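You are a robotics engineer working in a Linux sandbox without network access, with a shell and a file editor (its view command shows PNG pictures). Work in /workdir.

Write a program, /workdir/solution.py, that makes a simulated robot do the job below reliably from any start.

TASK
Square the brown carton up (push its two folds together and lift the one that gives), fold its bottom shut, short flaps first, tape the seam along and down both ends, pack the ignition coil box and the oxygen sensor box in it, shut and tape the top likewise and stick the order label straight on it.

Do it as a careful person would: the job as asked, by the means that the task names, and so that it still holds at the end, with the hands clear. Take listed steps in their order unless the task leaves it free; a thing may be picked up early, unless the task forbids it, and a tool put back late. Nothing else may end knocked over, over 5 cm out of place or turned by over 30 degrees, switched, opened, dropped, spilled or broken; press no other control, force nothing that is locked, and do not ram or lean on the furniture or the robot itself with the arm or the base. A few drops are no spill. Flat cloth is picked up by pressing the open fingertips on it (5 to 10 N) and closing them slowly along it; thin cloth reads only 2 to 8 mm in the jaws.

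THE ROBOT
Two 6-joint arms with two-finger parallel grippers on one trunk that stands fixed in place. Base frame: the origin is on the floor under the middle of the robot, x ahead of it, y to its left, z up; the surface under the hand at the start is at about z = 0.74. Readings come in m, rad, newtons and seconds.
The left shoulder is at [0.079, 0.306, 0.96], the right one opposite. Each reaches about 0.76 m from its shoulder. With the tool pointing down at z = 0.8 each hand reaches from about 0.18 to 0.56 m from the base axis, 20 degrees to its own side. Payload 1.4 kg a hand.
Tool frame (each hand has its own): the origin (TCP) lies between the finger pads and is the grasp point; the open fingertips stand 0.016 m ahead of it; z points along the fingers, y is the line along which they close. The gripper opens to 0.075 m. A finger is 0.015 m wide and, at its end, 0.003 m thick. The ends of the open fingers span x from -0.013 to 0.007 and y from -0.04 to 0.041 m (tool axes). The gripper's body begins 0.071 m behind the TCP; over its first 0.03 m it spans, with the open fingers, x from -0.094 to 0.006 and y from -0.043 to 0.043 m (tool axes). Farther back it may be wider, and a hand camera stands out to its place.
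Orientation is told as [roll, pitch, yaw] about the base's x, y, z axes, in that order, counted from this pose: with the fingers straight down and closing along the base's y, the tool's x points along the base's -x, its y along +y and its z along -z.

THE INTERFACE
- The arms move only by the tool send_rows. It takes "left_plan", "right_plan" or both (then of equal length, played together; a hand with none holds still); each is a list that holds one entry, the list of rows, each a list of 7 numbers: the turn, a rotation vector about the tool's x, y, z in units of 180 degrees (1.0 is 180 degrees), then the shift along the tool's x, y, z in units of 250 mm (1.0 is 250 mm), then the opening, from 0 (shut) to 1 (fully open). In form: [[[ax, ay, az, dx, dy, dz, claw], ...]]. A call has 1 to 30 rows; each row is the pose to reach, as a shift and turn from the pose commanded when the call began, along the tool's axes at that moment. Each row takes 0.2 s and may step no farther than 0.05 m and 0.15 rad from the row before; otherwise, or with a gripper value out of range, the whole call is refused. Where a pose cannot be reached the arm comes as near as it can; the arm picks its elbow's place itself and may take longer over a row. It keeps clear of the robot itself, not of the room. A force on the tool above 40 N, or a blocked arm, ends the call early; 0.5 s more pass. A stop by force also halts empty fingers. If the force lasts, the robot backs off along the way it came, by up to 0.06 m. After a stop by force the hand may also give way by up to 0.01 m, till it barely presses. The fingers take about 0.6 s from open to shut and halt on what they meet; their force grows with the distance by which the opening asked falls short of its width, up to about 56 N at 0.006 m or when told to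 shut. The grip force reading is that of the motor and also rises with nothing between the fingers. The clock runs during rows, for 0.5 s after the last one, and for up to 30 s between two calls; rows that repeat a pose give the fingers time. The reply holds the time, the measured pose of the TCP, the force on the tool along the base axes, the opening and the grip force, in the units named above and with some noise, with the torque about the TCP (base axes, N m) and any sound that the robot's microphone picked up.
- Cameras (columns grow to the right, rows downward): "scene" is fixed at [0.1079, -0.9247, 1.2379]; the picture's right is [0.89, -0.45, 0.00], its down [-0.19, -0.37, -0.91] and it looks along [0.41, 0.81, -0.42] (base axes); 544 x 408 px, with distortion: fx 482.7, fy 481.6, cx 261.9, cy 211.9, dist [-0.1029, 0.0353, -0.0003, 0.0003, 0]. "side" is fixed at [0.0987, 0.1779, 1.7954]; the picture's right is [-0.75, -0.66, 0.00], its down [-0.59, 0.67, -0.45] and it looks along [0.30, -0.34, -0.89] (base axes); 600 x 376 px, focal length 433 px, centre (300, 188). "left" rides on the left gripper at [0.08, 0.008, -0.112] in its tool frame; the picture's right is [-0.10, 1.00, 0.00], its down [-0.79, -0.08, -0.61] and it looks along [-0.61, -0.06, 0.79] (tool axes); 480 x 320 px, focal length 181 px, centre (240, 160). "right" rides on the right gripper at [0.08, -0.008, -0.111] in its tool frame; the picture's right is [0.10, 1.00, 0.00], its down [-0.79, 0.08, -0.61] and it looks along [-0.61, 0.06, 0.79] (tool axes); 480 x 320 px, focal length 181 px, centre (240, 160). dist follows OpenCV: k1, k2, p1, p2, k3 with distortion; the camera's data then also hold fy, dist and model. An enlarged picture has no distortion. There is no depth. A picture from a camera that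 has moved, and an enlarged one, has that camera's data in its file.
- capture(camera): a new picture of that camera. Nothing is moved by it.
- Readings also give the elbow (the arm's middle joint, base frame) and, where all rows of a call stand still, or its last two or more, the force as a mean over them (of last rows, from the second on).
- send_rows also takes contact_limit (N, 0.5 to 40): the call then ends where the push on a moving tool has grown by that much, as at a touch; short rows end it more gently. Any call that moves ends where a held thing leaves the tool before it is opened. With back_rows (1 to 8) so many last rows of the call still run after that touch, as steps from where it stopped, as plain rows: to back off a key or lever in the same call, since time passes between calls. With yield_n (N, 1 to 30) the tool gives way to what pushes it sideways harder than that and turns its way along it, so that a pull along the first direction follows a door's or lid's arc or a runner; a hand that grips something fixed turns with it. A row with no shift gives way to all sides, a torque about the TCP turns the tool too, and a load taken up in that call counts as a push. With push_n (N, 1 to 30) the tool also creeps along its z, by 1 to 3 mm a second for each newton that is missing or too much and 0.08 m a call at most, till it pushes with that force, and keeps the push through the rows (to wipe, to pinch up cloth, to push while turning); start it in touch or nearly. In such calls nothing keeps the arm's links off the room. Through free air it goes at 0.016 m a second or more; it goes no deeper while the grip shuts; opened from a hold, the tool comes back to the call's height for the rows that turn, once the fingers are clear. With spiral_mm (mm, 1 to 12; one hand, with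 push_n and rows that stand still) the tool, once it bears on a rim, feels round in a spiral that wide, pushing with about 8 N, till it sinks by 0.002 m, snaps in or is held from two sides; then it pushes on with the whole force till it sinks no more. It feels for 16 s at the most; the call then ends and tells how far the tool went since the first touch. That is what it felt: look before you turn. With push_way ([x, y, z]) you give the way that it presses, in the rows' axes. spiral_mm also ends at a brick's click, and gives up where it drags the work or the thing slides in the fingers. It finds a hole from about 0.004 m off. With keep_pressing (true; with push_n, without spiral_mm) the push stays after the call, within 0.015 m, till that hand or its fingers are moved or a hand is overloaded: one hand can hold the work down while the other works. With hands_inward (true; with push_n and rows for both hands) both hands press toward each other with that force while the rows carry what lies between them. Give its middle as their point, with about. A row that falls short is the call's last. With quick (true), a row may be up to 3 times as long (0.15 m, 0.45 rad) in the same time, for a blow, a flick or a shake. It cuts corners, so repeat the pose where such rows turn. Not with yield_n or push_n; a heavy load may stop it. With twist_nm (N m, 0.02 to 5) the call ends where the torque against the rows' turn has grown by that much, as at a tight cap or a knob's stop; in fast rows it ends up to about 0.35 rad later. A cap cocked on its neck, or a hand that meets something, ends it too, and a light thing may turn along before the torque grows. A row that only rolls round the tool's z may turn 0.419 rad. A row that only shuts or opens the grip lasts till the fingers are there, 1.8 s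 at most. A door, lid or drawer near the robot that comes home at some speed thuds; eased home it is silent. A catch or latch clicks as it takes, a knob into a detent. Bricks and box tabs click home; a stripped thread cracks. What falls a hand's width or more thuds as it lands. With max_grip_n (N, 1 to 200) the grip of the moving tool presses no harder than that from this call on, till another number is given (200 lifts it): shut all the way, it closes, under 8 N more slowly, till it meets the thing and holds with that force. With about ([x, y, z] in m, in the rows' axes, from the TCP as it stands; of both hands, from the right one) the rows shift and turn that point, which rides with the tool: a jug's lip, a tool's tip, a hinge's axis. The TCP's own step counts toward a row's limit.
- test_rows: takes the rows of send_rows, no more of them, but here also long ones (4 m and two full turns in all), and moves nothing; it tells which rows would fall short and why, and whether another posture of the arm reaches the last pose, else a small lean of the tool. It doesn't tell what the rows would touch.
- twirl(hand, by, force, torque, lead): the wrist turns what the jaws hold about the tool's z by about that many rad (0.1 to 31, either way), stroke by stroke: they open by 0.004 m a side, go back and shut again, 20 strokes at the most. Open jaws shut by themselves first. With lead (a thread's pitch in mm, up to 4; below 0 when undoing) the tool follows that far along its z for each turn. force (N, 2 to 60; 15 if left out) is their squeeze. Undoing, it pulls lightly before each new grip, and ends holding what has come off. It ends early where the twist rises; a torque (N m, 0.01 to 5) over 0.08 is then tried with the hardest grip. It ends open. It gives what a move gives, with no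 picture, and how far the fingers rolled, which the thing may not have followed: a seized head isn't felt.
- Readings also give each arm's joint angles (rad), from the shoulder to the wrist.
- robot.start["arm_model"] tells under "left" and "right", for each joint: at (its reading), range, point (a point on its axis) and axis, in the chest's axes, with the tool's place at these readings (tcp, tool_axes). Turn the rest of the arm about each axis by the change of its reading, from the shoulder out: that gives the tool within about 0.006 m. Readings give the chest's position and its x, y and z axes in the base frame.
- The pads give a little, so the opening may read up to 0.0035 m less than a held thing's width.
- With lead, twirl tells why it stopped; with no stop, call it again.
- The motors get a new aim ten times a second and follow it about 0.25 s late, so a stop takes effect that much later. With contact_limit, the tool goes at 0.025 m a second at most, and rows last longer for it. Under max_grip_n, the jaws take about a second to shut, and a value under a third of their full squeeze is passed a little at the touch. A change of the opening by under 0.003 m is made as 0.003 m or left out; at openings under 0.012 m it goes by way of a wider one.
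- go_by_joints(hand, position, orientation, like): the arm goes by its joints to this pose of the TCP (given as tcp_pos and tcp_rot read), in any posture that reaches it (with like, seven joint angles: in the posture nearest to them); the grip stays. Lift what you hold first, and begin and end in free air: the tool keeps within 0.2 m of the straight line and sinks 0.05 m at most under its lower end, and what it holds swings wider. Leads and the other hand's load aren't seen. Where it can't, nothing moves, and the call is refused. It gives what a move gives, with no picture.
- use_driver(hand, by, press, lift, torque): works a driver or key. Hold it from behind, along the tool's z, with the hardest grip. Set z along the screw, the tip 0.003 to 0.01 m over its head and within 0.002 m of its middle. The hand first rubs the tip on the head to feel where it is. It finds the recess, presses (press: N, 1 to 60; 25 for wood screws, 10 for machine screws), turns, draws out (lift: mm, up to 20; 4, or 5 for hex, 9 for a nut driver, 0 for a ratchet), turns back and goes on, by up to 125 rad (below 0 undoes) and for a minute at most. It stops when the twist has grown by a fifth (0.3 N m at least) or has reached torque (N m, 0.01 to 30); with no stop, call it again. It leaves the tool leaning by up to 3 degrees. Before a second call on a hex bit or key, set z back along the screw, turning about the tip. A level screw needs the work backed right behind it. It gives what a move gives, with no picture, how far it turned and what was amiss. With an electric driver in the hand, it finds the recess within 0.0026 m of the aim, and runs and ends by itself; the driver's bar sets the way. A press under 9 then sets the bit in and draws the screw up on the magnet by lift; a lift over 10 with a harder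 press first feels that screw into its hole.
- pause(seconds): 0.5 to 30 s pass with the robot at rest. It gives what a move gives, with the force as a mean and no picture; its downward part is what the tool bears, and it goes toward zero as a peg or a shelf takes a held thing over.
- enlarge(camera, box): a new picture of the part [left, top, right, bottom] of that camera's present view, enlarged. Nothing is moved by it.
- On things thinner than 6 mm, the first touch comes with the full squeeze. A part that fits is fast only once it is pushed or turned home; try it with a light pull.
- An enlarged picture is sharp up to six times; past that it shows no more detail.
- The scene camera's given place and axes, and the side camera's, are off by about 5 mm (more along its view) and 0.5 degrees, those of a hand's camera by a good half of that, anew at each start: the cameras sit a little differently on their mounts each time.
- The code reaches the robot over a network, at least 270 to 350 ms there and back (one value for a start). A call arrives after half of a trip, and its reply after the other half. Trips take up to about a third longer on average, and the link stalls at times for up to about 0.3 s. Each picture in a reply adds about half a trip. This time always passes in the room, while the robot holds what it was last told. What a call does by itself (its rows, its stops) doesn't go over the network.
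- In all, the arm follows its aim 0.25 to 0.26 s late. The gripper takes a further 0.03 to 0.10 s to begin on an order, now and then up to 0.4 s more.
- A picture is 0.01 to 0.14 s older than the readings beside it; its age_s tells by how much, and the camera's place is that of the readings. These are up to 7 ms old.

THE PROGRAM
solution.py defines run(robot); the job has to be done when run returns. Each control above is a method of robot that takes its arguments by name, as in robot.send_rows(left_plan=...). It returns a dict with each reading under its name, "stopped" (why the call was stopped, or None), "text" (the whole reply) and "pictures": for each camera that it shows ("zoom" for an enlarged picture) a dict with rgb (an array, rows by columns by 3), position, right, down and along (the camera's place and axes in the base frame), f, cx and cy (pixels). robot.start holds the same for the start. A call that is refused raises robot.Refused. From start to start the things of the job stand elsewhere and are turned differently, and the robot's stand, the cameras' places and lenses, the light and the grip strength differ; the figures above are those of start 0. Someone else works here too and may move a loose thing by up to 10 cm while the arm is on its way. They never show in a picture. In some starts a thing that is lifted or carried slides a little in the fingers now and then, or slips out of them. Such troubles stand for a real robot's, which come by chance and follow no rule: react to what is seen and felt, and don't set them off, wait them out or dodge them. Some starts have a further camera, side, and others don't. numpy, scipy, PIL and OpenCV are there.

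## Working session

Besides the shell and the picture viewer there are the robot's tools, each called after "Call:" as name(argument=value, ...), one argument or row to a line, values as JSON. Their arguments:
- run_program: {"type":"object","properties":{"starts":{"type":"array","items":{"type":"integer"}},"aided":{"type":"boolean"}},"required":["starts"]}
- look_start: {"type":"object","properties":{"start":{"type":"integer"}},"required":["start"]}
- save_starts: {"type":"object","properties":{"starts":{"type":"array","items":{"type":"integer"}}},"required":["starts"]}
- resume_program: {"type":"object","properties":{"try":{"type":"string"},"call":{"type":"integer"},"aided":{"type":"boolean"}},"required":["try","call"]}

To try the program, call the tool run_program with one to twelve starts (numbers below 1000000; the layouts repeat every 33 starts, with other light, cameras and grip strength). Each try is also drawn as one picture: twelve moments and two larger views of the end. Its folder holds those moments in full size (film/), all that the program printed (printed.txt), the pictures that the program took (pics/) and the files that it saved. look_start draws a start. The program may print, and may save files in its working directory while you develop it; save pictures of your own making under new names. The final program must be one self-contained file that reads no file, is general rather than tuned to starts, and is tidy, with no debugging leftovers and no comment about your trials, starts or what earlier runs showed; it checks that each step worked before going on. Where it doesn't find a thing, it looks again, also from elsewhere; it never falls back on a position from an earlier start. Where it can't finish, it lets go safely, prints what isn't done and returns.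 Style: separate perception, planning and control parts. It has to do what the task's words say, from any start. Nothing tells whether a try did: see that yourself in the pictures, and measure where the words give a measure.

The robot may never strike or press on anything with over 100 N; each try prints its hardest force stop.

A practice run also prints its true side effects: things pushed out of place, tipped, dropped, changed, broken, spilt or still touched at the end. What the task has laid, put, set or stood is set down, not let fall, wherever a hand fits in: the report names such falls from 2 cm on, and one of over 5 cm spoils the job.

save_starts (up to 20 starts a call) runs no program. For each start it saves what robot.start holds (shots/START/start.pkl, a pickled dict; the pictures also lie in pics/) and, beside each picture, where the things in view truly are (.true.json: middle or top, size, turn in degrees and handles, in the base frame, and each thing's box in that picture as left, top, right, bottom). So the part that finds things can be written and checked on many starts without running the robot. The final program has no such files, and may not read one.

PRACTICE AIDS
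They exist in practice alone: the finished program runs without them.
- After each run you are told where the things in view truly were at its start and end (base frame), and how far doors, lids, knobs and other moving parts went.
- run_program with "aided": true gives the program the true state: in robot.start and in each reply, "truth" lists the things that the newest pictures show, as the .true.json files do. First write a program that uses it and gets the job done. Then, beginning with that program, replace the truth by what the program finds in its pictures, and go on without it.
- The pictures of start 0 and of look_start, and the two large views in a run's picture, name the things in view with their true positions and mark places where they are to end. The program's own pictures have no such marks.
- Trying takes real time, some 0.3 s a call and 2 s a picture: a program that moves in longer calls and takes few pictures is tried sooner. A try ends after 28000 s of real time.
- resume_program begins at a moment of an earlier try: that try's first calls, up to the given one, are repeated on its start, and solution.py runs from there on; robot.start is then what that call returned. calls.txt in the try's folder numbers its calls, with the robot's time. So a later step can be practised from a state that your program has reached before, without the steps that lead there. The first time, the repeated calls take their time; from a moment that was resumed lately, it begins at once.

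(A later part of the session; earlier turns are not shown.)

```bash
cd /workdir; cat src/f_job.py
```

```text
class Job:
    """The steps of the job; each looks first, acts, and checks what came of it."""

    def __init__(self, robot):
        calibration = Calibration()
        self.rig = Rig(robot, calibration)
        self.eyes = Eyes(robot, self.rig.hands, calibration)
        self.left, self.right = self.rig.hands
        self.carton, self.gun, self.feeder, self.leaflet = Carton(), Gun(), Feeder(), Leaflet()
        self.items = [Item('ignition coil box', (0.15, 0.052, 0.045), 'blue', 2.5), Item('oxygen sensor box', (0.11, 0.045, 0.04), 'green', 1.2)]
        self.on_table = []
        self.edge, self.spot = None, vec(0.42, -0.14)

    def steps(self):
        def closing(end):
            return [('fold the right %s flap' % end, self.fold_short, RIGHT), ('fold the left %s flap' % end, self.fold_short, LEFT),
                    ('fold the front %s flap' % end, self.fold_long, FRONT), ('fold the back %s flap' % end, self.fold_long, BACK),
                    ('tape the ' + end, self.tape)]
        return [('find the things', self.survey), ('lay the gun ready', self.park_gun), ('make room', self.make_room),
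                ('draw the carton near', self.slide_carton), ('square the carton up', self.square_up), ('stand it on end', self.stand_up),
                *closing('bottom'), ('turn the carton', self.turn_carton), ('turn it over', self.flip),
                ('pack the first box', self.pack), ('pack the second box', self.pack),
                *closing('top'), ('stick the label on', self.stick_label), ('put the gun back', self.return_gun)]

    def blocks(self, *without):
        return [block for thing in self.on_table if thing not in (*without, self.left.load, self.right.load) for block in thing.blocks()]

    def go(self, hand, *aims, step=0.008, within=1.0, **options):
        self.rig.move({hand: aims}, step, **options)
        if gap(hand.pose, hand.aim.T)[0] > within:
            raise Setback('something holds the %s hand back' % hand.side)

    def travel(self, hand, aim):
        self.rig.travel(hand, aim, self.blocks())

    def watch(self, hand, aside=0.0):
        """Takes the hand out of the way, to where its camera sees the carton."""
        eye = vec(0.3, 0.2 + aside, 1.16) if hand is self.left else vec(0.25, -0.48, 1.16)
        aim = viewpoint(hand, eye, vec(*self.spot, TABLE + 0.1) + Y * aside)
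        if max(gap(aim.T, hand.aim.T)) > 0.05:
            self.travel(hand, aim)

    def see(self, thing, *spread):
        pictures = self.eyes.pictures(thing)
        if not self.eyes.locate(thing, thing.spread(*spread), pictures):
            raise Setback('the %s is not to be seen' % thing.name)
        return pictures

    def confirm(self, thing, *spread):
        """A last look at a thing for which a hand stands ready."""
        before = thing.frame
        self.see(thing, *spread)
        if not near(before, thing.frame, 0.03, 14):
            raise Setback('the %s has moved' % thing.name)

    def look_round(self, things):
        """Looks over the table from ever more sides until these things are found."""
        def found(thing):
            if thing is self.carton and thing.former:
                return self.eyes.settle_stance(thing, pictures)
            return thing in self.on_table and self.eyes.follow(thing, thing.spread(0.01, 0.08, *thing.play), pictures) or self.eyes.find(thing, pictures)
        pictures = []
        for count, views in enumerate(VIEWS):
            for hand, eye, target in zip(self.rig.hands, views[::2], views[1::2]):
                self.rig.travel(hand, viewpoint(hand, vec(*eye, 1.18), vec(*target, TABLE)), self.blocks() + [Block(np.eye(4), (0, -1, 0), (1, 1, 0.85))])
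            pictures = pictures[-4:] + [self.eyes.picture(camera) for camera in self.eyes.first]
            things = [thing for thing in things if not (count and found(thing))]
            if not things:
                return pictures
        raise Setback('the %s is not to be seen' % things[0].name)

    def let_go(self, hand):
        """Draws the hand back from what it touches, and sets its load down where it lay."""
        if hand.load and abs(hand.width - hand.load.width) < 0.006:
            self.go(hand, above(hand, hand.pose, max(0.05, min(0.15, 0.98 - hand.point()[2]))))
            self.put(hand, hand.load.frame)
        elif hand.point()[2] < 1.02:
            hand.load = None
            self.go(hand, Aim(hand.pose))
            self.rig.grip(hand, min(OPEN, hand.width + 0.02))
            self.go(hand, above(hand, shifted(hand.aim.T, -0.06 * hand.aim.T[:3, 2]), 0.015))
        hand.load = None

    def attempt(self, name, step, *arguments):
        """Tries a step; after a setback the hands let go, and everything is looked for anew."""
        for _ in range(5):
            try:
                step(*arguments)
                return True
            except Setback as setback:
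                print('Trying to %s: %s' % (name, setback))
            for action, subject in ((self.let_go, self.left), (self.let_go, self.right), (self.look_round, self.on_table)):
                with contextlib.suppress(Setback):
                    action(subject)
        return False

    def survey(self):
        things = [self.carton, *self.items, self.feeder, self.gun, self.leaflet]
        for hand in self.rig.hands:
            self.rig.relax(hand)
        pictures = self.look_round(things)
        self.eyes.match(things, [thing.spread(0.005, 0.03) for thing in things], pictures)
        self.on_table, self.edge = things, table_edge(pictures, things)
        self.choose_spot()

    def choose_spot(self):
        depth = np.clip(0.1 - apply(inv(self.edge), (0, -0.15, TABLE))[0], 0.415, 0.445)
        self.spot = vec(depth, -0.14 - (depth - 0.415))

    def take(self, hand, thing, grasp):
        """Grips the thing where it is seen to lie from just above, and lifts it a little."""
        self.travel(hand, above(hand, thing.frame @ grasp, 0.09, width=OPEN))
        self.confirm(thing, 0.008, 0.06)
        T = thing.frame @ grasp
        self.go(hand, above(hand, T, 0.045), Aim(T, bears=0), step=0.015)
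        self.rig.grip(hand, 0, thing.squeeze)
        if abs(hand.width - thing.width) > 0.006:
            raise Setback('the %s is not in the jaws' % thing.name)
        hand.load, hand.grasp = thing, grasp
        thing.note_home()
        self.go(hand, above(hand, T, 0.008), above(hand, T, 0.03), step=0.012)

    def release(self, hand, width):
        self.rig.grip(hand, width)
        hand.load = None

    def put(self, hand, place):
        T, thing = place @ hand.grasp, hand.load
        self.travel(hand, above(hand, T, 0.03))
        self.go(hand, above(hand, T, 0.004), above(hand, T, -0.002, bears=0))
        self.release(hand, OPEN)
        thing.put(place)
        self.go(hand, above(hand, T, 0.04), above(hand, T, 0.08), step=0.02)

    def carry(self, thing, hands, places):
        plan = plan_carry(thing, hands, places, self.blocks(thing))
        if not plan:
            self.draw_near(thing, min(hands, key=lambda hand: np.linalg.norm(thing.frame[:3, 3] - hand.kin.base)))
            raise Setback('the %s lay where no hand could grip it' % thing.name)
        hand, grasp, place = plan
        self.watch(self.rig.other(hand))
        self.take(hand, thing, grasp)
        self.put(hand, place)
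        self.confirm(thing, 0.008, 0.06)

    def draw_near(self, thing, hand):
        def stroke():
            return reachable(hand, (hooking(hand, thing, end, camera) for end in thing.ends for camera in (1, -1)), 0.04, self.blocks(thing), 0)
        self.watch(self.rig.other(hand))
        self.travel(hand, stroke()[0])
        self.confirm(thing, 0.008, 0.06)
        thing.note_home()
        self.go(hand, *stroke(), step=0.01)

    def gun_grasp(self):
        return grasp_at(Gun.handle, 15)

    def park_gun(self):
        """Lays the gun down turned, so that it can be gripped with the camera toward its nose."""
        places = [np.r_[(x, y) - (rot(Z, rad(yaw)) @ Gun.ROLL)[:2], rad(yaw)]
                  for x in np.arange(0.42, 0.53, 0.02) for y in np.arange(-0.69, -0.58, 0.02) for yaw in (25, 35, 45)]
        places.sort(key=lambda p: np.linalg.norm((p - self.gun.state) * (1, 1, 0.1)))
        places = (T for T in free_places(self.gun, places, self.blocks(self.gun), self.edge)
                  if self.right.margin([Aim(shifted(T @ self.gun_grasp(), Z * 0.04), 5 * Z)]) > 0.15)
        self.carry(self.gun, [self.right], places)

    def return_gun(self):
        home = self.gun.home
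        inward = unit(self.right.kin.base[:2] - home[:2])
        if not near(self.gun.frame, flat_pose(*home), 0.03, 14):
            self.carry(self.gun, [self.right], [flat_pose(*home + (*inward * shift, rad(turn)))
                                                for shift, turn in ((0, 0), (0.015, 0), (0.015, -10), (0.015, 10), (0.025, -17), (0.025, 17))])
        self.watch(self.right)

    def flat_spot(self):
        return flat_pose(min(self.spot[0], 0.43), -0.2, 0)

    def work_place(self, upright=False):
        return flat_pose(self.spot[0], -0.215, rad(12)) if upright or self.carton.stance == Carton.UPRIGHT else flat_pose(*self.spot, rad(20))

    def places_near(self, item, blocks):
        places = np.array(list(itertools.product(np.arange(0.26, 0.56, 0.02), np.arange(-0.44, 0.4, 0.02), np.radians(range(-180, 180, 15)))))
        change = np.c_[places[:, :2] - item.state[:2], 0.05 * wrap(places[:, 2] - item.state[2])]
        return free_places(item, places[np.argsort(np.linalg.norm(change, axis=1))], self.blocks(item) + blocks, self.edge)

    def make_room(self):
        """Moves the items out of the way of the carton and of the hand at its left fold."""
        zones = [Block(self.flat_spot(), (-0.15, -0.3, 0), (0.15, 0.2, 0.1)), Block(self.flat_spot(), (-0.1, 0, 0), (0.1, 0.27, 0.1))]
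        for item in sorted(self.items, key=lambda item: -item.state[1]):
            if min(zone.distance(apply(item.frame, item.balls[:, :3])).min() for zone in zones) < 0.03:
                self.carry(item, self.rig.hands, self.places_near(item, zones))

    def slide_carton(self):
        goal = self.flat_spot()
        for _ in range(4):
            if near(self.carton.frame, goal, 0.02, 6):
                return
            frames = [blend(self.carton.frame, goal, s) for s in np.linspace(0, 1, 7)]
            strokes = {hand: reachable(hand, (dragging(hand, frames, (x, y)) for x in (0, -0.09, 0.09)), 0.03)
                       for hand, y in zip(self.rig.hands, (0.135, -0.115))}
            for hand, stroke in strokes.items():
                self.travel(hand, stroke[0])
            self.rig.move(strokes, 0.01)
            self.carton.put(goal)
            self.see(self.carton, 0.015, 0.1)
        raise Setback('the carton does not follow the fingers')

    def square_up(self):
        left, right, carton = self.left, self.right, self.carton
        if carton.opening > 65:
            return
        angle, down = (2, 3) if carton.opening < 8 else (carton.opening, 0)
        if down:
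            self.slide_carton()
        stroke = Squaring(carton.frame)
        self.travel(left, eased(left, stroke.left(0, out=0.015, up=0.09)))
        self.travel(right, eased(right, stroke.right(angle, 0, 0, out=0.015, up=0.09)))
        self.confirm(carton, 0.006, 0.03)
        stroke = Squaring(carton.frame)
        self.rig.move({left: [stroke.left(0, out=0.015, up=0.012), stroke.left(0, out=0.015), stroke.left(2), stroke.left(7)],
                       right: [stroke.right(angle, 0, 0, out=0.015, up=0.012), stroke.right(angle, 0, -down, out=0.015),
                               stroke.right(angle, 2, -down), stroke.right(angle, 7, -down)]}, max_grip_n=15)
        stroke.feel(left, right, angle)
        self.rig.move(dict(zip(self.rig.hands, stroke.opening(angle))))
        self.go(left, stroke.left(0, 24, 0.04, 0.03), stroke.left(0, 24, 0.14, 0.13), step=0.025)
        self.go(right, *stroke.overbending())
        carton.state[3] = rad(82)
        self.watch(left)
        self.watch(right)
        self.see(carton, 0.012, 0.08, 0.2)
        if carton.opening < 65:
            raise Setback('the carton has not opened')

    def stand_up(self):
        right, carton = self.right, self.carton
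        if carton.stance != carton.LYING:
            return
        self.square_up()
        start, end = carton.frame, self.work_place()
        crease = apply(inv(start), carton.crease(BACK)[:3, 3])
        self.travel(right, by_upper_flap(start, crease + (-0.02, 0, 0.09), 45, 0.09, width=OPEN))
        self.go(right, *[by_upper_flap(start, crease + (x, 0, z), 25) for x, z in ((-0.055, 0.012), (-0.045, -0.013), (0, -0.018))], step=0.02)
        self.go(right, by_upper_flap(start, crease, 15, width=0.019), step=0.004, max_grip_n=200)
        self.grip_board(right)
        carton.expect(carton.BOTTOM_UP, end)
        self.go(right, *[eased(right, aim, 0.05 * Z) for aim in vaulting(start, crease, shifted(end, (0.015, -0.015, 0)))], step=0.01)
        self.rig.grip(right, 0.035)
        self.go(right, above(right, right.aim.T, 0.06), step=0.015)
        self.see(carton, 0.015, 0.12, 0.2, (0.03, 0.03, 0.1, 0.03))
        carton.former = None

    def grip_board(self, hand):
        self.rig.grip(hand, 0)
        if not 0.001 < hand.width < 0.007:
            raise Setback('the flap is not in the jaws')

    def see_flap(self, side):
        self.see(self.carton, 0.01, 0.08, 0.06, 0.04 + Carton.LOOSE * np.eye(4)[side])
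        return self.carton.flaps[side]

    def fold_short(self, side):
        """Holds the flap bent well past flat, so that it springs back little."""
        right, carton = self.right, self.carton
        depth = 0.035 if carton.stance == carton.BOTTOM_UP else 0.031

        def stroke():
            return reachable(right, (ramping(right, carton.crease(side), depth, swivel) for swivel in (0, 6, -6, 12, -12, 18, -18)),
                             blocks=carton.part_blocks()[4:8:2])
        self.lead_carton(self.work_place())
        self.watch(self.left)
        self.travel(right, stroke()[0])
        self.confirm(carton, 0.006, 0.04, 0.03, [0.04] * 4)
        aims = stroke()
        self.go(right, *aims[:-4], rest=2)
        for _ in range(2):
            short = right.point()[2] - carton.crease(side)[2, 3] + depth
            if short > 0.005:
                self.go(right, right.aim.but(T=shifted(right.aim.T, -Z * 0.004)), step=0.002)
        self.rig.pause(25)
        self.go(right, *aims[-4:], step=0.012)
        carton.state[3], carton.state[4 + side] = rad(88), rad(77)
        if self.see_flap(side) < 64:
            raise Setback('the flap has sprung back')

    def take_flap(self, strokes):
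        """The left jaws take a long flap; strokes(pitch) gives the choices. Gives what remains of the stroke."""
        def stroke():
            return reachable(self.left, (s for pitch in range(5, 33, 3) for s in strokes(pitch)), 0.05, self.blocks(self.carton))
        self.travel(self.left, stroke()[0])
        self.confirm(self.carton, 0.006, 0.04, 0.03, [0.04] * 4)
        aims = stroke()
        self.go(self.left, *aims[:2], step=0.015, within=0.015)
        self.grip_board(self.left)
        return aims[2:]

    def leave_flap(self, aims):
        self.go(self.left, *aims[:-1])
        self.rig.grip(self.left, 0.022)
        self.go(self.left, aims[-1], step=0.015)

    def lead_carton(self, place, shift=0.04, turn=12):
        """Leads the carton to the place by a long flap, unless it is about there."""
        carton = self.carton
        for _ in range(3):
            if near(carton.frame, place, shift, turn):
                return
            self.watch(self.right)
            self.leave_flap(self.take_flap(lambda pitch: [leading(carton.crease(side), carton.flaps[side], pitch, place @ inv(carton.frame))
                                                          for side in (BACK, FRONT)]))
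            carton.put(place)
            self.see(carton, 0.01, 0.08, 0.06, [0.05] * 4)
        raise Setback('the carton does not follow the hand')

    def fold_long(self, side):
        """While the first long flap passes over the short ones, the right hand holds them down."""
        left, right, carton = self.left, self.right, self.carton
        self.lead_carton(self.work_place())
        if side == FRONT:
            self.travel(right, bridging(carton.top, 0.1))
        aims = self.take_flap(lambda pitch: [rolling_over(carton.crease(side), carton.flaps[side], pitch)])
        if side == FRONT:
            self.go(right, bridging(carton.top, 0.025), bridging(carton.top, -0.002, 2))
            self.go(left, *aims[:2], within=0.015)
            self.go(right, bridging(carton.top, 0.11), step=0.015)
            self.watch(right)
        self.go(left, *aims[1:4], within=0.015)
        self.go(left, *aims[4:-2])
        self.rig.pause(10)
        self.leave_flap(aims[-2:])
        carton.state[[3, 4 + RIGHT, 4 + LEFT, 4 + side]] = np.radians((89, 87, 87, 44))
        if self.see_flap(side) < 35:
            raise Setback('the flap has sprung back')

    def tape(self):
        left, right, carton = self.left, self.right, self.carton
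        if carton.flaps[BACK] < 65:
            self.lead_carton(flat_pose(self.spot[0], -0.105, rad(52)), 0.018, 4)
        self.travel(left, eased(left, straddling(carton.top, 0.1)))
        self.take(right, self.gun, self.gun_grasp())
        rest = self.gun.frame

        def gun(along, height, lean, push=0.0, press=0.0):
            return Aim(rolling(top, along, height, lean) @ right.grasp, top[:3, :3] @ (0, push, -press), apply(inv(right.grasp), Gun.ROLLER))
        top = carton.top
        self.travel(right, gun(-0.16, -0.02, -3))
        self.confirm(carton, 0.006, 0.04, 0.01, [0.05] * 4)
        top = carton.top
        self.go(left, *[straddling(top, *row) for row in ((0.06, 0), (0.045, 0), (0.038, 3, 0.065), (0.03, 7, 0.05), (0.022, 11, 0.04),
                                                         (0.012, 15, 0.033), (0.004, 19, 0.03))])
        carton.state[3:] = math.pi / 2
        self.go(right, gun(-0.14, -0.05, -3), gun(-0.121, -0.05, -3), gun(-0.121, -0.05, -3, 6), gun(-0.121, -0.012, -3, 6), gun(-0.125, -0.012, -3),
                gun(-0.125, 0.018, 0), gun(-0.1, 0.02, 3), gun(-0.1, 0.014, 3, 0, 5), gun(-0.01, 0.014, 5, 0, 5))
        self.go(left, straddling(top, 0.008, 0, 0.03), straddling(top, 0.04, 0, 0.03), straddling(top, 0.04, 0, 0, 0.09, 0.04),
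                steadying(top, 0.03), steadying(top, 0.002, 3), steadying(top, 0.002, 18), step=0.015)
        self.go(right, gun(0.05, 0.014, 25, 0, 5), gun(0.103, 0.014, 48, 0, 5), gun(0.1, 0.02, 50), gun(0.13, 0.02, 54), gun(0.13, -0.014, 56))
        self.go(left, steadying(top, 0.002, 18, 2))
        self.go(right, gun(0.121, -0.014, 56, -6), *[gun(0.121, -0.05, lean, -6) for lean in (56, 46, 38, 30)])
        self.go(left, steadying(top, 0.002, 18))
        self.go(right, gun(0.15, -0.05, 35), gun(0.15, 0.06, 30), gun(0.05, 0.09, 15), step=0.012)
        self.go(left, steadying(top, 0.002), steadying(top, 0.05), eased(left, Aim(shifted(steadying(top, 0.06).T, top[:3, :3] @ (0.03, 0.12, 0)))), step=0.015)
        self.put(right, rest)
        self.check_tape()

    def check_tape(self):
        top = self.carton.top
        self.watch(self.left)
        self.travel(self.right, viewpoint(self.right, apply(top, (-0.2, -0.28, 0.07)), apply(top, (-0.03, -0.2, -0.15))))
        contrast = tape_contrast(self.carton, self.see(self.carton, 0.01, 0.06))
        if (contrast < 0.1).any():
            raise Setback('a stretch of the seam is bare')

    def turn_carton(self):
        carton, sides = self.carton, dict(zip(self.rig.hands, (1, -1)))
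        for hand, side in sides.items():
            self.travel(hand, turning(hand, carton.top, side, 0.03, 0.08))
        self.see(carton, 0.01, 0.06)
        tops = [carton.top @ pose(rot(Z, turn), 0) for turn in np.linspace(0, rad(14) - carton.state[2], 7)]
        self.rig.move({hand: [turning(hand, tops[0], side, 0.025), *[turning(hand, top, side, push=1) for top in tops],
                              turning(hand, tops[-1], side, 0.03), turning(hand, tops[-1], side, 0.06, 0.05)] for hand, side in sides.items()})
        carton.put(tops[-1])

    def flip(self):
        carton, sides = self.carton, dict(zip(self.rig.hands, (1, -1)))

        def pinch(F, *rows, step=0.008):
            self.rig.move({hand: [eased(hand, pinching(F, side, *row)) for row in rows] for hand, side in sides.items()}, step)
        if carton.stance == carton.UPRIGHT:
            return
        for hand, side in sides.items():
            self.travel(hand, eased(hand, pinching(carton.frame, side, -0.02, 0.15, 0.05)))
        self.see(carton, 0.012, 0.1)
        start, end = carton.frame, shifted(self.work_place(upright=True), 0.008 * X)
        pinch(start, (-0.02, 0.09, 0.02), step=0.015)
        carton.expect(carton.UPRIGHT, end)
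        pinch(start, (-0.02, 0.09, 0, 2), (-0.02, 0.09, 0, 8), (0, 0.12, 0, 8), (0.02, 0.14, 0, 8), (0.02, 0.16, 0, 8))
        pinch(end, (-0.05, 0.16, 0, 8), (-0.05, 0.132, 0, 8), (-0.02, 0.12, 0, 8), (0.005, 0.104, 0, 8), (0.02, 0.09, 0, 8), (0.02, 0.09), (0.02, 0.09, 0.025))
        pinch(end, (0, 0.2, 0.08), step=0.02)
        self.see(carton, 0.015, 0.1, 0, [0.08] * 4)
        carton.former = None

    def pack(self):
        right, carton = self.right, self.carton
        items = [item for item in self.items if item in self.on_table]
        item = min(items, key=lambda i: np.linalg.norm(i.frame[:3, 3] - right.kin.base))
        grasps = [grasp_at(item.handle, Item.LEAN, turned) for turned in (False, True)]

        def ways(place, spare=0.0):
            return [g for g in grasps if right.kin.ik(shifted(place @ g, Z * 0.02))[1] > spare and can_grasp(right, place @ g, self.blocks(item))]

        def stroke():
            ends = sorted((1, -1), key=lambda end: -end * right.aim.T[:3, 0] @ carton.frame[:3, 1])
            return reachable(right, (packing(right, item, carton.frame, len(items) == 2, end) for end in ends), blocks=carton.part_blocks())
        if not ways(item.frame, 0.1):
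            self.carry(item, self.rig.hands, (T for T in self.places_near(item, []) if ways(T, 0.2)))
        self.watch(self.left, 0.22)
        self.take(right, item, max(ways(item.frame), key=lambda g: right.kin.ik(item.frame @ g)[1]))
        self.travel(right, stroke()[0])
        self.confirm(carton, 0.006, 0.04, 0, [0.04] * 4)
        down = stroke()
        self.go(right, *down, rest=2)
        self.release(right, item.width + 0.009)
        self.on_table.remove(item)
        self.go(right, *down[-2::-1], step=0.012)
        if area_inside(item, carton, self.see(carton, 0.008, 0.06, 0, [0.04] * 4)) < 0.3:
            self.on_table.append(item)
            raise Setback('the %s is not in the carton' % item.name)

    def stick_label(self):
        left, carton = self.left, self.carton
        self.watch(self.right)

        def frames():
            return shifted(self.feeder.frame, Z * Feeder.HEIGHT), carton.top @ pose(rot(Z, -math.pi / 2), (-0.038, 0, BOARD / 2))

        def strokes():
            source, goal = frames()
            for pitch, swivel, camera in itertools.product((5, 10, 15, 20, 25), (0, 15, -15, 30, -30, 45, -45, 60, -60), (1, -1)):
                way = swivel, pitch, camera
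                yield [by_label_end(source, *way, 0.04, 0.05, width=0.036), by_label_end(source, *way, 0.025, 0.004), by_label_end(source, *way),
                       by_label_end(source, *way, 0.005, 0.02), by_label_end(source, *way, 0.01, 0.1), by_label_end(source, *way, 0.01, 0.18),
                       by_label_end(goal, *way, 0, 0.14), by_label_end(goal, *way, 0, 0.07), by_label_end(goal, *way, 0, 0.02),
                       by_label_end(goal, *way, 0, 0.024, width=0.015), by_label_end(goal, *way, 0.03, 0.03), by_label_end(goal, *way, 0.05, 0.08)]
        self.travel(left, reachable(left, strokes(), blocks=self.blocks())[0])
        self.confirm(self.feeder, 0.006, 0.04)
        stroke = reachable(left, strokes(), blocks=self.blocks())
        self.go(left, *stroke[:3])
        self.rig.grip(left, 0)
        self.go(left, *stroke[3:6], step=0.012)
        self.travel(left, stroke[6])
        self.go(left, *stroke[7:], step=0.006)
        label = Thing('order label', [label_part(frames()[1][2, 3] - TABLE)])
        label.put(frames()[1])
        self.travel(left, straddling(carton.top, 0.08, 0, OPEN, -0.038, 0.06))
        self.see(label, 0.012, 0.08)
        face = shifted(label.frame, Z * (carton.top[2, 3] - TABLE)) @ pose(rot(Z, math.pi / 2), 0)
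        self.go(left, *[straddling(face, *row, 0.032, 0, along) for along in (0, -0.02, -0.04, 0.02, 0.04)
                        for row in ((0.015, 0), (0.002, 0), (0.002, 9), (0.002, 0), (0.015, 0))])
        self.watch(left)
        self.see(label, 0.008, 0.05)
```

```bash
cd /workdir; cat exp/dev.py; cat tools/build.sh tools/ed.py tools/first.sh tools/lg.sh; cat tools/dry.py tools/dry_extra.py
```

```text
import os, time, pickle, json, traceback, io, sys
np.set_printoptions(precision=3, suppress=True, linewidth=200)
TRUTH = {}; DEV = dict(t=0, calls=0, look=0, seen=set())
def log(*a):
    with open('log.txt', 'a') as f: print(*a, file=f)
def mm(v): return '[%s]' % ' '.join('%.0f' % (1000 * x) for x in v)
def dg(v): return '[%s]' % ' '.join('%.1f' % math.degrees(x) for x in v)
def note_truth(r):
    t = r.get('truth')
    if t is None: return
    DEV['seen'] = set()
    for x in (t['things'] if isinstance(t, dict) else t): TRUTH[x['name']] = dict(x, when=DEV['t']); DEV['seen'].add(x['name'])
class Proxy:
    def __init__(s, robot):
        s.robot, s.start, s.Refused = robot, robot.start, robot.Refused; note_truth(robot.start)
    def __getattr__(s, name):
        def call(**k):
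            DEV['calls'] += 1
            if time.time() - BEGUN > LIMIT: raise RuntimeError('real time limit')
            try: r = getattr(s.robot, name)(**k)
            except s.Refused as e: log('   REFUSED', name, str(e)[:300]); raise
            DEV['t'] = r.get('time_s', DEV['t']); note_truth(r)
            if 'left_ft_force' in r: DEV['reply'] = {k: v for k, v in r.items() if k != 'pictures'}
            extra = [l for l in r['text'].split('\n') if l and not l.startswith(('left_', 'right_', 'chest', 'time_s', 'left joints', 'right joints', 'truth'))]
            if extra and name not in ('capture', 'enlarge'): log('   TEXT', name, str(extra)[:330])
            return r
        return call
class _P(pickle.Pickler):
    def persistent_id(s, o):
        if isinstance(o, Proxy): return 'robot'
        if isinstance(o, type) and globals().get(o.__name__) is o and o.__module__ == Proxy.__module__: return o.__name__
    def reducer_override(s, o):
        if isinstance(o, Picture):
            d = {k: v for k, v in vars(o).items() if k not in ('rgb', 'light', 'warm', 'green', 'maps', 'free')}
            return _Pic, (d, cv2.imencode('.jpg', o.rgb, [cv2.IMWRITE_JPEG_QUALITY, 96, cv2.IMWRITE_JPEG_SAMPLING_FACTOR, cv2.IMWRITE_JPEG_SAMPLING_FACTOR_444])[1], cv2.imencode('.png', (np.clip(o.free, 0, 9) * 1000).astype(np.uint16))[1])
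        return NotImplemented
class _Pic:
    def __new__(cls, d, rgb, free):
        p = Picture(dict(rgb=cv2.imdecode(rgb, 1), right=X, down=Y, along=Z, position=Z, f=1, cx=0, cy=0), ''); vars(p).update(d)
        p.free = cv2.imdecode(free, -1).astype(np.float32) / 1000
        return p
def dump(o, f):
    with open(f, 'wb') as h: _P(h).dump(o)
def undump(f, robot=None):
    class U(pickle.Unpickler):
        def persistent_load(s, i): return robot if i == 'robot' else globals()[i]
    return U(open(f, 'rb')).load()
def overlay(p, things, scale=1.5):
    im = p.rgb[:, :, ::-1].copy(); im = cv2.resize(im, None, fx=scale, fy=scale, interpolation=cv2.INTER_CUBIC)
    e = Edges(p, [x for t in things for x in t.parts], [T for t in things for T in t.poses(t.state)])
    for u, o in zip(e.U, e.outline): cv2.circle(im, tuple(np.round(((u + .5) * scale - .5) * 16).astype(int)), 18, (0, 0, 255) if o else (255, 255, 0), -1, cv2.LINE_AA, 4)
    return im
def fresh(n): return TRUTH.get(n) if n in TRUTH and DEV['t'] - TRUTH[n]['when'] < 3 else None
def flaps_truth(end=''):
    s = ''
    for n in ['left wall'] + ['%s %s flap' % (a, e) for e in ('bottom', 'top') for a in ('front', 'right', 'back', 'left')]:
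        t = fresh('brown carton ' + n)
        if t and abs(t['now']) > 1.5 and (end in n or 'wall' in n): s += ' %s=%.0f' % (''.join(w[0] for w in n.split()[:2]), t['now'])
    return s
def versus(t):
    s = '%s %s %s' % (t.name.split()[-2 if 'box' in t.name else -1], mm(t.state[:2]), dg(t.state[2:]))
    if isinstance(t, Lifted):
        s = 'lifted %s %s' % (mm(t.state[:3]), dg(t.state[3:])); x = fresh('red tape gun' if 'gun' in t.name else t.name)
        if x: s += ' E%s tilt %s' % (mm(apply(t.poses(t.state)[0], (0, 0, x['size'][2] / 2)) - x['centre']), x['tilt'])
    elif isinstance(t, Carton):
        P = t.poses(t.state); E = [min((T[:3, 3] - x['centre'] for T in P[:4]), key=np.linalg.norm) for x in map(fresh, ('brown carton', 'brown carton back wall', 'brown carton left wall', 'brown carton right wall')) if x]
        x = fresh('brown carton')
        if E: s += ' E%s' % mm(np.mean(E, 0))
        if x: s += ' %.0f t%s' % (wrap(math.degrees(t.state[2]) - x['yaw'] - 90, 180), x['tilt'])
        s += flaps_truth('top' if t.stance == 2 else '')
    else:
        x = fresh({'tape gun': 'red tape gun'}.get(t.name, t.name))
        if x and t.name != 'leaflet': s += ' E%s %.0f t%s' % (mm(t.state[:2] - x['centre'][:2]), wrap(math.degrees(t.state[2]) - x['yaw'], 90), x['tilt'])
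    return s
def hooks():
    _match, _fit, _play, _travel = Eyes.match, fit, Rig.play, Rig.travel
    def fit2(things, spreads, pictures, doubt):
        r = _fit(things, spreads, pictures, doubt); DEV['fits'].append((r, list(pictures), r[0] @ np.linalg.solve(doubt, r[0])))
        if len(DEV['fits']) == 1:
            ims = [overlay(p, things) for p in pictures]; ims = [cv2.resize(im, (640, 427), interpolation=cv2.INTER_AREA) for im in ims]
            ims += [0 * ims[0]] * (-len(ims) % 3)
            cv2.imwrite('m%03d.jpg' % DEV['look'], np.vstack([np.hstack(ims[i:i + 3]) for i in range(0, len(ims), 3)]))
        return r
    globals()['fit'] = fit2
    def match(self, things, spreads, pictures, *a, **k):
        DEV['look'] += 1; DEV['fits'] = []; dump((things, spreads, pictures, self.calibration, dict(TRUTH)), 'm%03d.pkl' % DEV['look'])
        ok = _match(self, things, spreads, pictures, *a, **k)
        q = ' > '.join(' '.join('%s%d/%d' % (p.camera[:2], f, n) for p, f, n in zip(ps, *r[2].sum(1))) + ' x%.0f' % chi for r, ps, chi in DEV['fits'][:1] + DEV['fits'][1:][-1:])
        log('  m%d %s %s | %s' % (DEV['look'], 'ok' if ok else 'NO', ' ; '.join(versus(t) for t in things), q))
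        return ok
    Eyes.match = match
    def play(self, plans, **o):
        try: return _play(self, plans, **o)
        finally:
            f = [x for x in traceback.extract_stack() if x.name not in ('go', 'travel', 'play', 'move', 'grip')][-1]
            s = '    . %.0f c%d %s:%d' % (DEV['t'], DEV['calls'], f.name, f.lineno)
            for h in plans: s += ' |%s %s e%s F[%s] w%.1f' % (h.side[0], mm(h.point()), mm(h.point() - apply(h.aim.T, TIP)), ' '.join('%.0f' % v for v in DEV['reply'][h.side + '_ft_force']), h.width * 1000)
            x = fresh('brown carton')
            log(s + (' C%s %.0f t%s' % (mm(x['centre']), x['yaw'], x['tilt']) if x else '') + flaps_truth('top' if DEV['job'].carton.stance == 2 else ''))
    Rig.play = play
def zoom(job, cam, P, size, tag='z'):
    p = job.eyes.picture(cam, np.array(P) + np.array(list(itertools.product((-1, 1), repeat=3))) * size / 3); DEV['look'] += 1
    cv2.imwrite('v%03d_%s.png' % (DEV['look'], tag), p.rgb[:, :, ::-1]); dump(p, 'v%03d_%s.pkl' % (DEV['look'], tag)); return p
def run(robot):
    robot = Proxy(robot); hooks(); t0 = time.time(); first = 0
    if RESUME:
        first = RESUME[1]; job, dev = undump('/workdir/runs/%s/s%02d.pkl' % RESUME, robot); DEV.update(dev)
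        job.rig.read(robot.start); [job.rig.relax(h) for h in job.rig.hands]
    else: job = Job(robot)
    DEV['job'] = job
    for i, (name, f, *a) in list(enumerate(job.steps() + [('end', None)]))[first:]:
        dump((job, {k: DEV[k] for k in ('calls', 'look', 't')}), 's%02d.pkl' % i)
        log('STEP %d %s t=%.0f call=%d real=%.0f' % (i, name, DEV['t'], DEV['calls'], time.time() - t0))
        try:
            if i >= STOP or not f: extra(job); break
            if not RETRY: f(*a)
            elif not job.attempt(name, f, *a): log('GAVE UP'); break
        except Exception as e:
            log('FAILED', repr(e), [(x.name, x.lineno) for x in traceback.extract_tb(e.__traceback__)][1:]); break
RESUME, STOP, RETRY = None, 99, False
def extra(job): pass
_tc, _ai = tape_contrast, area_inside
def tape_contrast(carton, pictures):
    c = _tc(carton, pictures); log('  TAPE', ' '.join('%.0f' % (100 * v) for v in c))
    return c if STRICT else c * 0 + 1
def area_inside(item, carton, pictures):
    a = _ai(item, carton, pictures); log('  INSIDE %s %.2f' % (item.name, a))
    return a if STRICT else 1
STRICT, BEGUN, LIMIT = False, time.time(), 2900
_print = print
def print(*a, **k):
    if 'file' not in k: log('PRINT', *a, [(x.name, x.lineno) for x in traceback.extract_tb(sys.exc_info()[2])][1:5])
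    else: _print(*a, **k)
#!/bin/bash
# build.sh 'python config lines' [exp file]
cd /workdir; (cat src/*.py exp/dev.py; [ -n "$2" ] && cat exp/$2.py; echo "$1") > solution.py; python3 -m py_compile solution.py
def sub(p,a,b,n=1):
    p='/workdir/'+p; s=open(p).read(); assert s.count(a)>=1,(p,a); open(p,'w').write(s.replace(a,b) if n==0 else s.replace(a,b,n))
def between(p,a,b,new):
    p='/workdir/'+p; s=open(p).read(); i=s.index(a); j=s.index(b,i) if b else len(s); open(p,'w').write(s[:i]+new+s[j:])
G,T,V,P,S,C,J=['src/%s.py'%n for n in 'a_geom b_things c_vision d_plan d_strokes e_control f_job'.split()]
#!/bin/bash
# first.sh RUN [n]: per start, the first n setbacks with their step
for d in /workdir/runs/$1_start*; do echo "== $(basename $d) $(grep '^STEP' $d/log.txt | tail -1) $(grep -c '^PRINT' $d/log.txt) setbacks $(grep '^GAVE\|^FAILED' $d/log.txt)"
awk '/^STEP/{s=$2} /^PRINT/{print "  s" s " L" NR ": " $0}' $d/log.txt | sed 's/PRINT Trying to [^:]*: //; s/; the commanded pose.*one//; s/(the readings[^)]*)//; s/[(),'"'"']//g' | head -${2:-3} | cut -c1-170; done
#!/bin/bash
# lg.sh RUN_startS from to [width]
sed -n "$2,$3p" /workdir/runs/$1/log.txt | sed 's/; the commanded pose is now the measured one//; s/^ *//; s/ | .*x\([0-9]*\)$/ |x\1/' | cut -c1-${4:-170}
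"""kinematic dry run of the job on the saved layouts: dry.py [-v] [-from k] STARTS"""
exec(open('/workdir/tools/lib.py').read())
import traceback
LAY=pickle.load(open('/workdir/tools/layouts.pkl','rb'))
LAY[0]['things']['tape gun']=vec(.587,-.612,0); LAY[15]['things']['tape gun']=vec(.533,-.565,-.1)
class Mock:
    class Refused(Exception): pass
    def __init__(s,n):
        s.start=start(n); s.t=0; s.calls=0
        s.T={h:pose(from_rpy(s.start[h+'_tcp_rot']),s.start[h+'_tcp_pos']) for h in K}
    def rep(s):
        s.calls+=1; r=dict(stopped=None,text='')
        for h in s.job.rig.hands:
            T=h.kin.fk(h.wanted); r[h.side+'_tcp_pos']=T[:3,3]; r[h.side+'_tcp_rot']=to_rpy(T[:3,:3]); r[h.side+'_gripper_width']=max(s.w.get(h.side,.075),s.held)
        return r
    w={}; held=.003
    def send_rows(s,**k):
        for h in K:
            if h+'_plan' in k:
                rows=k[h+'_plan'][0]; T0=s.T[h]; assert len(rows)<=30
                for r in rows:
                    T=T0@pose(from_rotvec(np.array(r[:3])*np.pi),np.array(r[3:6])*.25); d,a=gap(T,s.T[h]); assert d<=0.05 and a<=0.15,(d,a); s.T[h]=T; s.w[h]=r[6]*.075
        s.t+=.2*len(rows)+.9; return s.rep()
    def go_by_joints(s,**k): return s.rep()
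    def pause(s,seconds): s.t+=seconds; return s.rep()
STAT={}
def note(k,v): STAT[k]=min(STAT.get(k,9),v)
_play=Rig.play
def play(self,plans,**o):
    job=self.robot.job; n=len(next(iter(plans.values()))); B={}; mine={}
    for h in self.hands:
        Q=np.array([h.kin.ik(a.T)[0] for a in plans.get(h,[h.aim]*n)]); B[h]=arm_balls(h.kin,Q,h.balls())
        if h in plans:
            c=h.side[0]; M=[h.posture(a) for a in plans[h]]; mine['m'+c]=min(m[2].min() for m in M)
            bl=job.blocks(job.carton,*([TAKING] if TAKING else []))
            if bl: mine['obst'+c]=min((b.distance(B[h][0])-B[h][1]).min() for b in bl)
            global TABLE; TABLE=0; mine['body'+c]=clearance(h.kin,np.array([m[1] for m in M]),hand_balls(h.width),[]).min(); TABLE=.74
            mine['cam'+c]=(B[h][0][:,[*range(8),31,32,35],2]-B[h][1][[*range(8),31,32,35]]).min()-TABLE
            if sys._getframe(1).f_code.co_name=='travel' and job.on_table and n>8: mine['cart'+c]=(job.carton.blocks()[0].distance(B[h][0])-B[h][1])[2:-4].min()
    (P,a),(S,b)=B.values(); mine['arms']=(np.linalg.norm(P[:,:,None]-S[:,None],axis=3)-a[:,None]-b).min()
    for k,v in mine.items(): note(k,v)
    if VERB and bad(mine):
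        f=[x for x in traceback.extract_stack() if 'f_job' in x.filename and x.name not in('go','travel')][-1]; print('       line',f.lineno,f.line[:70],bad(mine))
    return _play(self,plans,**o)
Rig.play=play
def bad(d): return ' '.join('%s=%.3f'%(k,v) for k,v in d.items() if v<(.03 if k[0]=='m' else .008))
TAKING=None
for nm in ('take','put'):
    def wrapf(f,nm=nm):
        def g(self,hand,*a):
            global TAKING; TAKING=a[0] if nm=='take' else hand.load; self.rig.robot.held=TAKING.width
            try: return f(self,hand,*a)
            finally: TAKING=None; self.rig.robot.held=.003
        return g
    setattr(Job,nm,wrapf(getattr(Job,nm)))
def see(self,*a,**k): self.rig.robot.looks+=1
Job.see=see
if os.path.exists('/workdir/tools/dry_extra.py'): exec(open('/workdir/tools/dry_extra.py').read())
def make(n):
    m=Mock(n); m.looks=0; job=m.job=Job(m)
    job.on_table=[job.carton,*job.items,job.feeder,job.gun,job.leaflet]
    for t,k in zip(job.on_table,('carton','coil','sensor','label feeder','tape gun','leaflet')): t.state=LAY[n]['things'][k].copy()
    job.edge=LAY[n]['edge']; job.choose_spot()
    for h in job.rig.hands: job.watch(h)
    return m,job
args=sys.argv[1:]; VERB='-v' in args; args=[a for a in args if a!='-v']; upto=99
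if args and args[0]=='-to': upto=int(args[1]); args=args[2:]
if __name__=='__main__':
  for n in map(int,args):
    t0=time.time(); m,job=make(n); out=[]
    for i,(name,f,*a) in list(enumerate(job.steps()))[1:upto+1]:
        STAT.clear(); t1=time.time()
        try:
            for k in range(3):
                try: f(*a); break
                except Setback as e:
                    if 'lay where' not in str(e) or k==2: raise
                    out.append('HOOK '+str(e)[4:12])
        except Setback as e:
            x=[x for x in traceback.extract_tb(e.__traceback__) if 'f_job' in x.filename and x.name not in('go','travel')][-1]
            out.append('%d %s FAIL %s line %d'%(i,f.__name__,e,x.lineno)); break
        if bad(STAT) or time.time()-t1>8: out.append('%d %s %s (%.0fs)'%(i,f.__name__,bad(STAT),time.time()-t1))
    print(n,round(job.spot[0],3),getattr(m,'hops',''),'%d calls %d looks %.0f s cpu %.0f |'%(m.calls,m.looks,m.t,time.time()-t0),' | '.join(out),flush=True)
Job.see=lambda self,*a,**k:(see(self),[])[1]
tape_contrast=lambda *a:np.ones(3)
area_inside=lambda *a:1
_dn=Job.draw_near
def dn(self,thing,hand):
    global TAKING; TAKING=thing; _dn(self,thing,hand); TAKING=None
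    p=apply(inv(thing.frame),hand.aim.T[:3,3]); far=-np.sign(apply(inv(thing.frame), hand.kin.base)[1]); piv=-p[0]*.45
    thing.put(thing.frame@pose(rot(Z,math.atan(-far*.062/(p[0]-piv))),X*piv)@pose(np.eye(3),-X*piv))
Job.draw_near=dn
```

```bash
cd /workdir; grep -n '^STEP' runs/062_start2/log.txt | cut -c1-80 | sed -n 13,23p; tools/lg.sh 062_start2 186 246 200
```

```text
170:STEP 12 turn it over t=569 call=216 real=1124
179:STEP 13 pack the first box t=596 call=229 real=1182
395:STEP 14 pack the second box t=1006 call=402 real=1987
554:STEP 15 fold the right top flap t=1249 call=510 real=2430
587:STEP 16 fold the left top flap t=1334 call=537 real=2555
760:STEP 17 fold the front top flap t=1735 call=677 real=3292
790:STEP 18 fold the back top flap t=1787 call=697 real=3410
810:STEP 19 tape the top t=1823 call=712 real=3492
879:STEP 20 stick the label on t=1964 call=761 real=3811
908:STEP 21 put the gun back t=2037 call=785 real=3952
1008:STEP 22 end t=2200 call=865 real=4223
. 622 c237 put:1526 |l [421 58 796] e[0 -1 3] F[-2 1 -2] w51.0 C[475 -190 792] -85 t90 lw=89 lt=24
. 623 c238 put:1527 |l [419 61 761] e[-2 1 -0] F[-2 0 2] w51.0 C[475 -190 792] -85 t90 lw=89 lt=24
. 625 c239 release:1521 |l [420 60 759] e[-1 0 -2] F[-0 0 1] w75.0 C[475 -190 792] -85 t90 lw=89 lt=24
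. 627 c240 put:1530 |l [421 62 836] e[0 3 -6] F[1 -0 -1] w75.0 C[475 -190 792] -85 t90 lw=89 lt=24
m41 ok coil [420 59] [-60.0] E[-7 3] 0 t0 |x0
. 631 c243 watch:1438 |l [362 255 1026] e[1 2 -1] F[2 0 0] w75.0 C[475 -190 792] -85 t90 lw=89 lt=24
. 636 c244 take:1509 |r [416 64 859] e[-1 1 6] F[-0 -2 -0] w75.0 C[475 -190 792] -85 t90 lw=89 lt=24
m42 ok coil [421 59] [-60.1] E[-6 3] -0 t0 |x2
. 639 c247 take:1512 |r [413 62 759] e[-5 -2 -5] F[-1 -1 -0] w75.0 C[475 -190 792] -85 t90 lw=89 lt=24
. 643 c248 take:1513 |r [415 63 757] e[-3 -1 -7] F[2 -0 3] w50.9 C[475 -190 792] -85 t90 lw=89 lt=24
. 644 c249 take:1518 |r [414 61 780] e[-4 -3 -13] F[-0 -0 -4] w50.9 C[475 -190 792] -85 t90 lw=89 lt=24
. 649 c250 pack:1814 |r [407 -170 973] e[-2 2 -6] F[2 0 -2] w50.9 C[475 -190 792] -85 t90 lw=89 lt=24
m43 ok carton [393 -193] [5.0 90.0 1.0 0.7 1.0 24.8] E[-6 5 0] -0 t90 lw=89 lt=24 |x3
. 658 c254 pack:1817 |r [526 -148 919] e[98 22 139] F[-10 1 28] w50.7 C[585 -156 792] -89 t90 lw=89 rt=18 lt=37
. 660 c255 release:1521 |r [524 -127 911] e[95 43 131] F[1 5 17] w61.4 C[581 -163 792] -85 t90 lw=89 ft=-2 rt=50 lt=13
TEXT send_rows ['stopped in row 3 (right hand): the held thing left the tool']
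. 662 c257 pack:1820 |r [446 -167 821] e[1 1 1] F[-1 -0 2] w60.6 C[522 -199 792] -83 t90 lw=89 rt=92 lt=18
PRINT Trying to pack the first box: stopped in row 3 (right hand): the held thing left the tool [('pack', 1820), ('go', 1426), ('move', 1379), ('play', 1950)]
. 663 c258 let_go:1476 |r [446 -167 821] e[0 -0 0] F[-1 0 1] w60.6 C[522 -199 792] -83 t90 lw=89 rt=92 lt=18
. 665 c259 let_go:1477 |r [448 -167 823] e[2 0 3] F[-0 -0 1] w74.7 C[521 -199 792] -83 t90 lw=89 rt=94 lt=18
. 668 c260 let_go:1478 |r [426 -183 889] e[5 -2 0] F[-0 1 -2] w74.6 C[503 -198 792] -81 t90 lw=89 rt=53 bt=-2 lt=18
. 670 c261 look_round:1462 |l [311 171 1086] e[1 -3 -3] F[0 0 -0] w75.0 C[503 -198 792] -81 t90 lw=89 rt=53 bt=-2 lt=18
. 674 c262 look_round:1462 |r [319 -425 1050] e[-0 1 0] F[0 1 -2] w74.7 C[503 -198 792] -81 t90 lw=89 rt=53 lt=18
. 679 c267 look_round:1462 |l [366 -7 1059] e[7 4 3] F[-2 2 -2] w75.0 C[503 -198 792] -81 t90 lw=89 rt=53 lt=18
. 681 c268 look_round:1462 |r [371 -420 1063] e[-1 -4 -2] F[-1 1 -2] w74.7 C[503 -198 792] -81 t90 lw=89 rt=53 lt=18
m44 ok carton [420 -209] [8.8 91.1 -0.8 53.8 -1.4 19.3] E[-7 3 0] -0 t90 lw=89 rt=53 lt=18 |x2
m45 ok sensor [493 157] [51.1] E[-8 1] 0 t0 |x1
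m46 ok label [676 60] [-23.2] E[-10 1] -0 t0 |x2
m47 ok gun [480 -653] [29.1] |x3
m48 ok leaflet [726 -286] [-2.7] |x1
. 699 c273 watch:1438 |r [332 -287 1026] e[-1 1 2] F[2 -0 2] w74.7 C[503 -198 792] -81 t90 lw=89 rt=53 lt=18
. 703 c274 take:1509 |l [488 159 848] e[-5 1 0] F[-1 -1 1] w75.0 C[503 -198 792] -81 t90 lw=89 rt=53 lt=18
m49 ok sensor [493 158] [50.9] E[-8 2] -0 t0 |x1
. 707 c278 take:1512 |l [493 160 760] e[-0 1 2] F[-2 -0 0] w75.0 C[503 -198 792] -81 t90 lw=89 rt=53 lt=18
. 710 c279 take:1513 |l [493 159 757] e[-0 0 -1] F[-0 0 0] w43.8 C[503 -198 792] -81 t90 lw=89 rt=53 lt=18
. 712 c280 take:1518 |l [493 159 784] e[-0 0 -4] F[2 -1 -2] w43.8 C[503 -198 792] -81 t90 lw=89 rt=53 lt=18
. 716 c281 put:1526 |l [439 82 788] e[-1 3 0] F[0 0 -1] w43.8 C[503 -198 792] -81 t90 lw=89 rt=53 lt=18
. 718 c282 put:1527 |l [442 79 758] e[1 -1 2] F[-2 2 2] w43.8 C[503 -198 792] -81 t90 lw=89 rt=53 lt=18
. 721 c283 release:1521 |l [442 80 759] e[2 -0 3] F[-0 0 0] w74.9 C[503 -198 792] -81 t90 lw=89 rt=53 lt=18
. 723 c284 put:1530 |l [440 79 833] e[-0 -1 -5] F[4 -1 0] w74.9 C[503 -198 792] -81 t90 lw=89 rt=53 lt=18
m50 ok sensor [441 80] [-30.3] E[-9 1] -0 t0 |x0
. 727 c287 watch:1438 |l [362 253 1025] e[1 -1 -1] F[1 -0 -0] w74.9 C[503 -198 792] -81 t90 lw=89 rt=53 lt=18
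. 732 c288 take:1509 |r [447 81 847] e[2 3 -1] F[-1 -2 -1] w74.7 C[503 -198 792] -81 t90 lw=89 rt=53 lt=18
m51 ok sensor [444 83] [-29.9] E[-6 4] 0 t0 |x3
. 735 c291 take:1512 |r [447 82 762] e[-1 1 4] F[-3 -3 -0] w74.7 C[503 -198 792] -81 t90 lw=89 rt=53 lt=18
. 739 c292 take:1513 |r [447 83 761] e[-1 2 2] F[-0 0 0] w43.8 C[503 -198 792] -81 t90 lw=89 rt=53 lt=18
. 740 c293 take:1518 |r [446 79 782] e[-2 -2 -7] F[0 -0 -2] w43.8 C[503 -198 792] -81 t90 lw=89 rt=53 lt=18
. 746 c294 pack:1814 |r [413 -229 963] e[-4 0 -5] F[2 1 -1] w43.8 C[503 -198 792] -81 t90 lw=89 rt=53 lt=18
m52 ok carton [421 -210] [8.9 91.1 -2.0 54.0 -1.3 20.0] E[-7 2 0] -0 t90 lw=89 rt=53 lt=18 |x2
TEXT send_rows ['stops so far: 1, the hardest at 44 N', 'stopped in row 27 (right hand): the force on the tool passed its limit at 44 N (the readings are from after the stop)']
TEXT go_by_joints ['stops so far: 1, the hardest at 44 N']
. 755 c299 pack:1817 |r [417 -252 855] e[1 -0 1] F[0 -0 1] w43.8 C[500 -193 792] -84 t90 lw=89 rt=96 lt=25
PRINT Trying to pack the first box: stopped in row 27 (right hand): the force on the tool passed its limit at 44 N (the readings are from after the stop) [('pack', 1817), ('go', 1426), ('move', 1379),
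TEXT send_rows ['stops so far: 1, the hardest at 44 N']
. 759 c300 let_go:1472 |r [418 -256 979] e[0 -4 -1] F[-0 0 -2] w43.8 C[500 -193 792] -84 t90 lw=89 rt=55 lt=25
TEXT send_rows ['stops so far: 1, the hardest at 44 N']
. 763 c301 put:1526 |r [453 83 799] e[6 1 11] F[-2 -2 -1] w43.8 C[500 -193 792] -84 t90 lw=89 rt=55 lt=25
TEXT send_rows ['stops so far: 1, the hardest at 44 N']
. 765 c302 put:1527 |r [446 81 762] e[-1 -1 6] F[1 -0 4] w43.8 C[500 -193 792] -84 t90 lw=89 rt=55 lt=25
TEXT send_rows ['stops so far: 1, the hardest at 44 N']
. 767 c303 release:1521 |r [445 79 752] e[-2 -2 -4] F[0 0 1] w74.9 C[500 -193 792] -84 t90 lw=89 rt=55 lt=25
```

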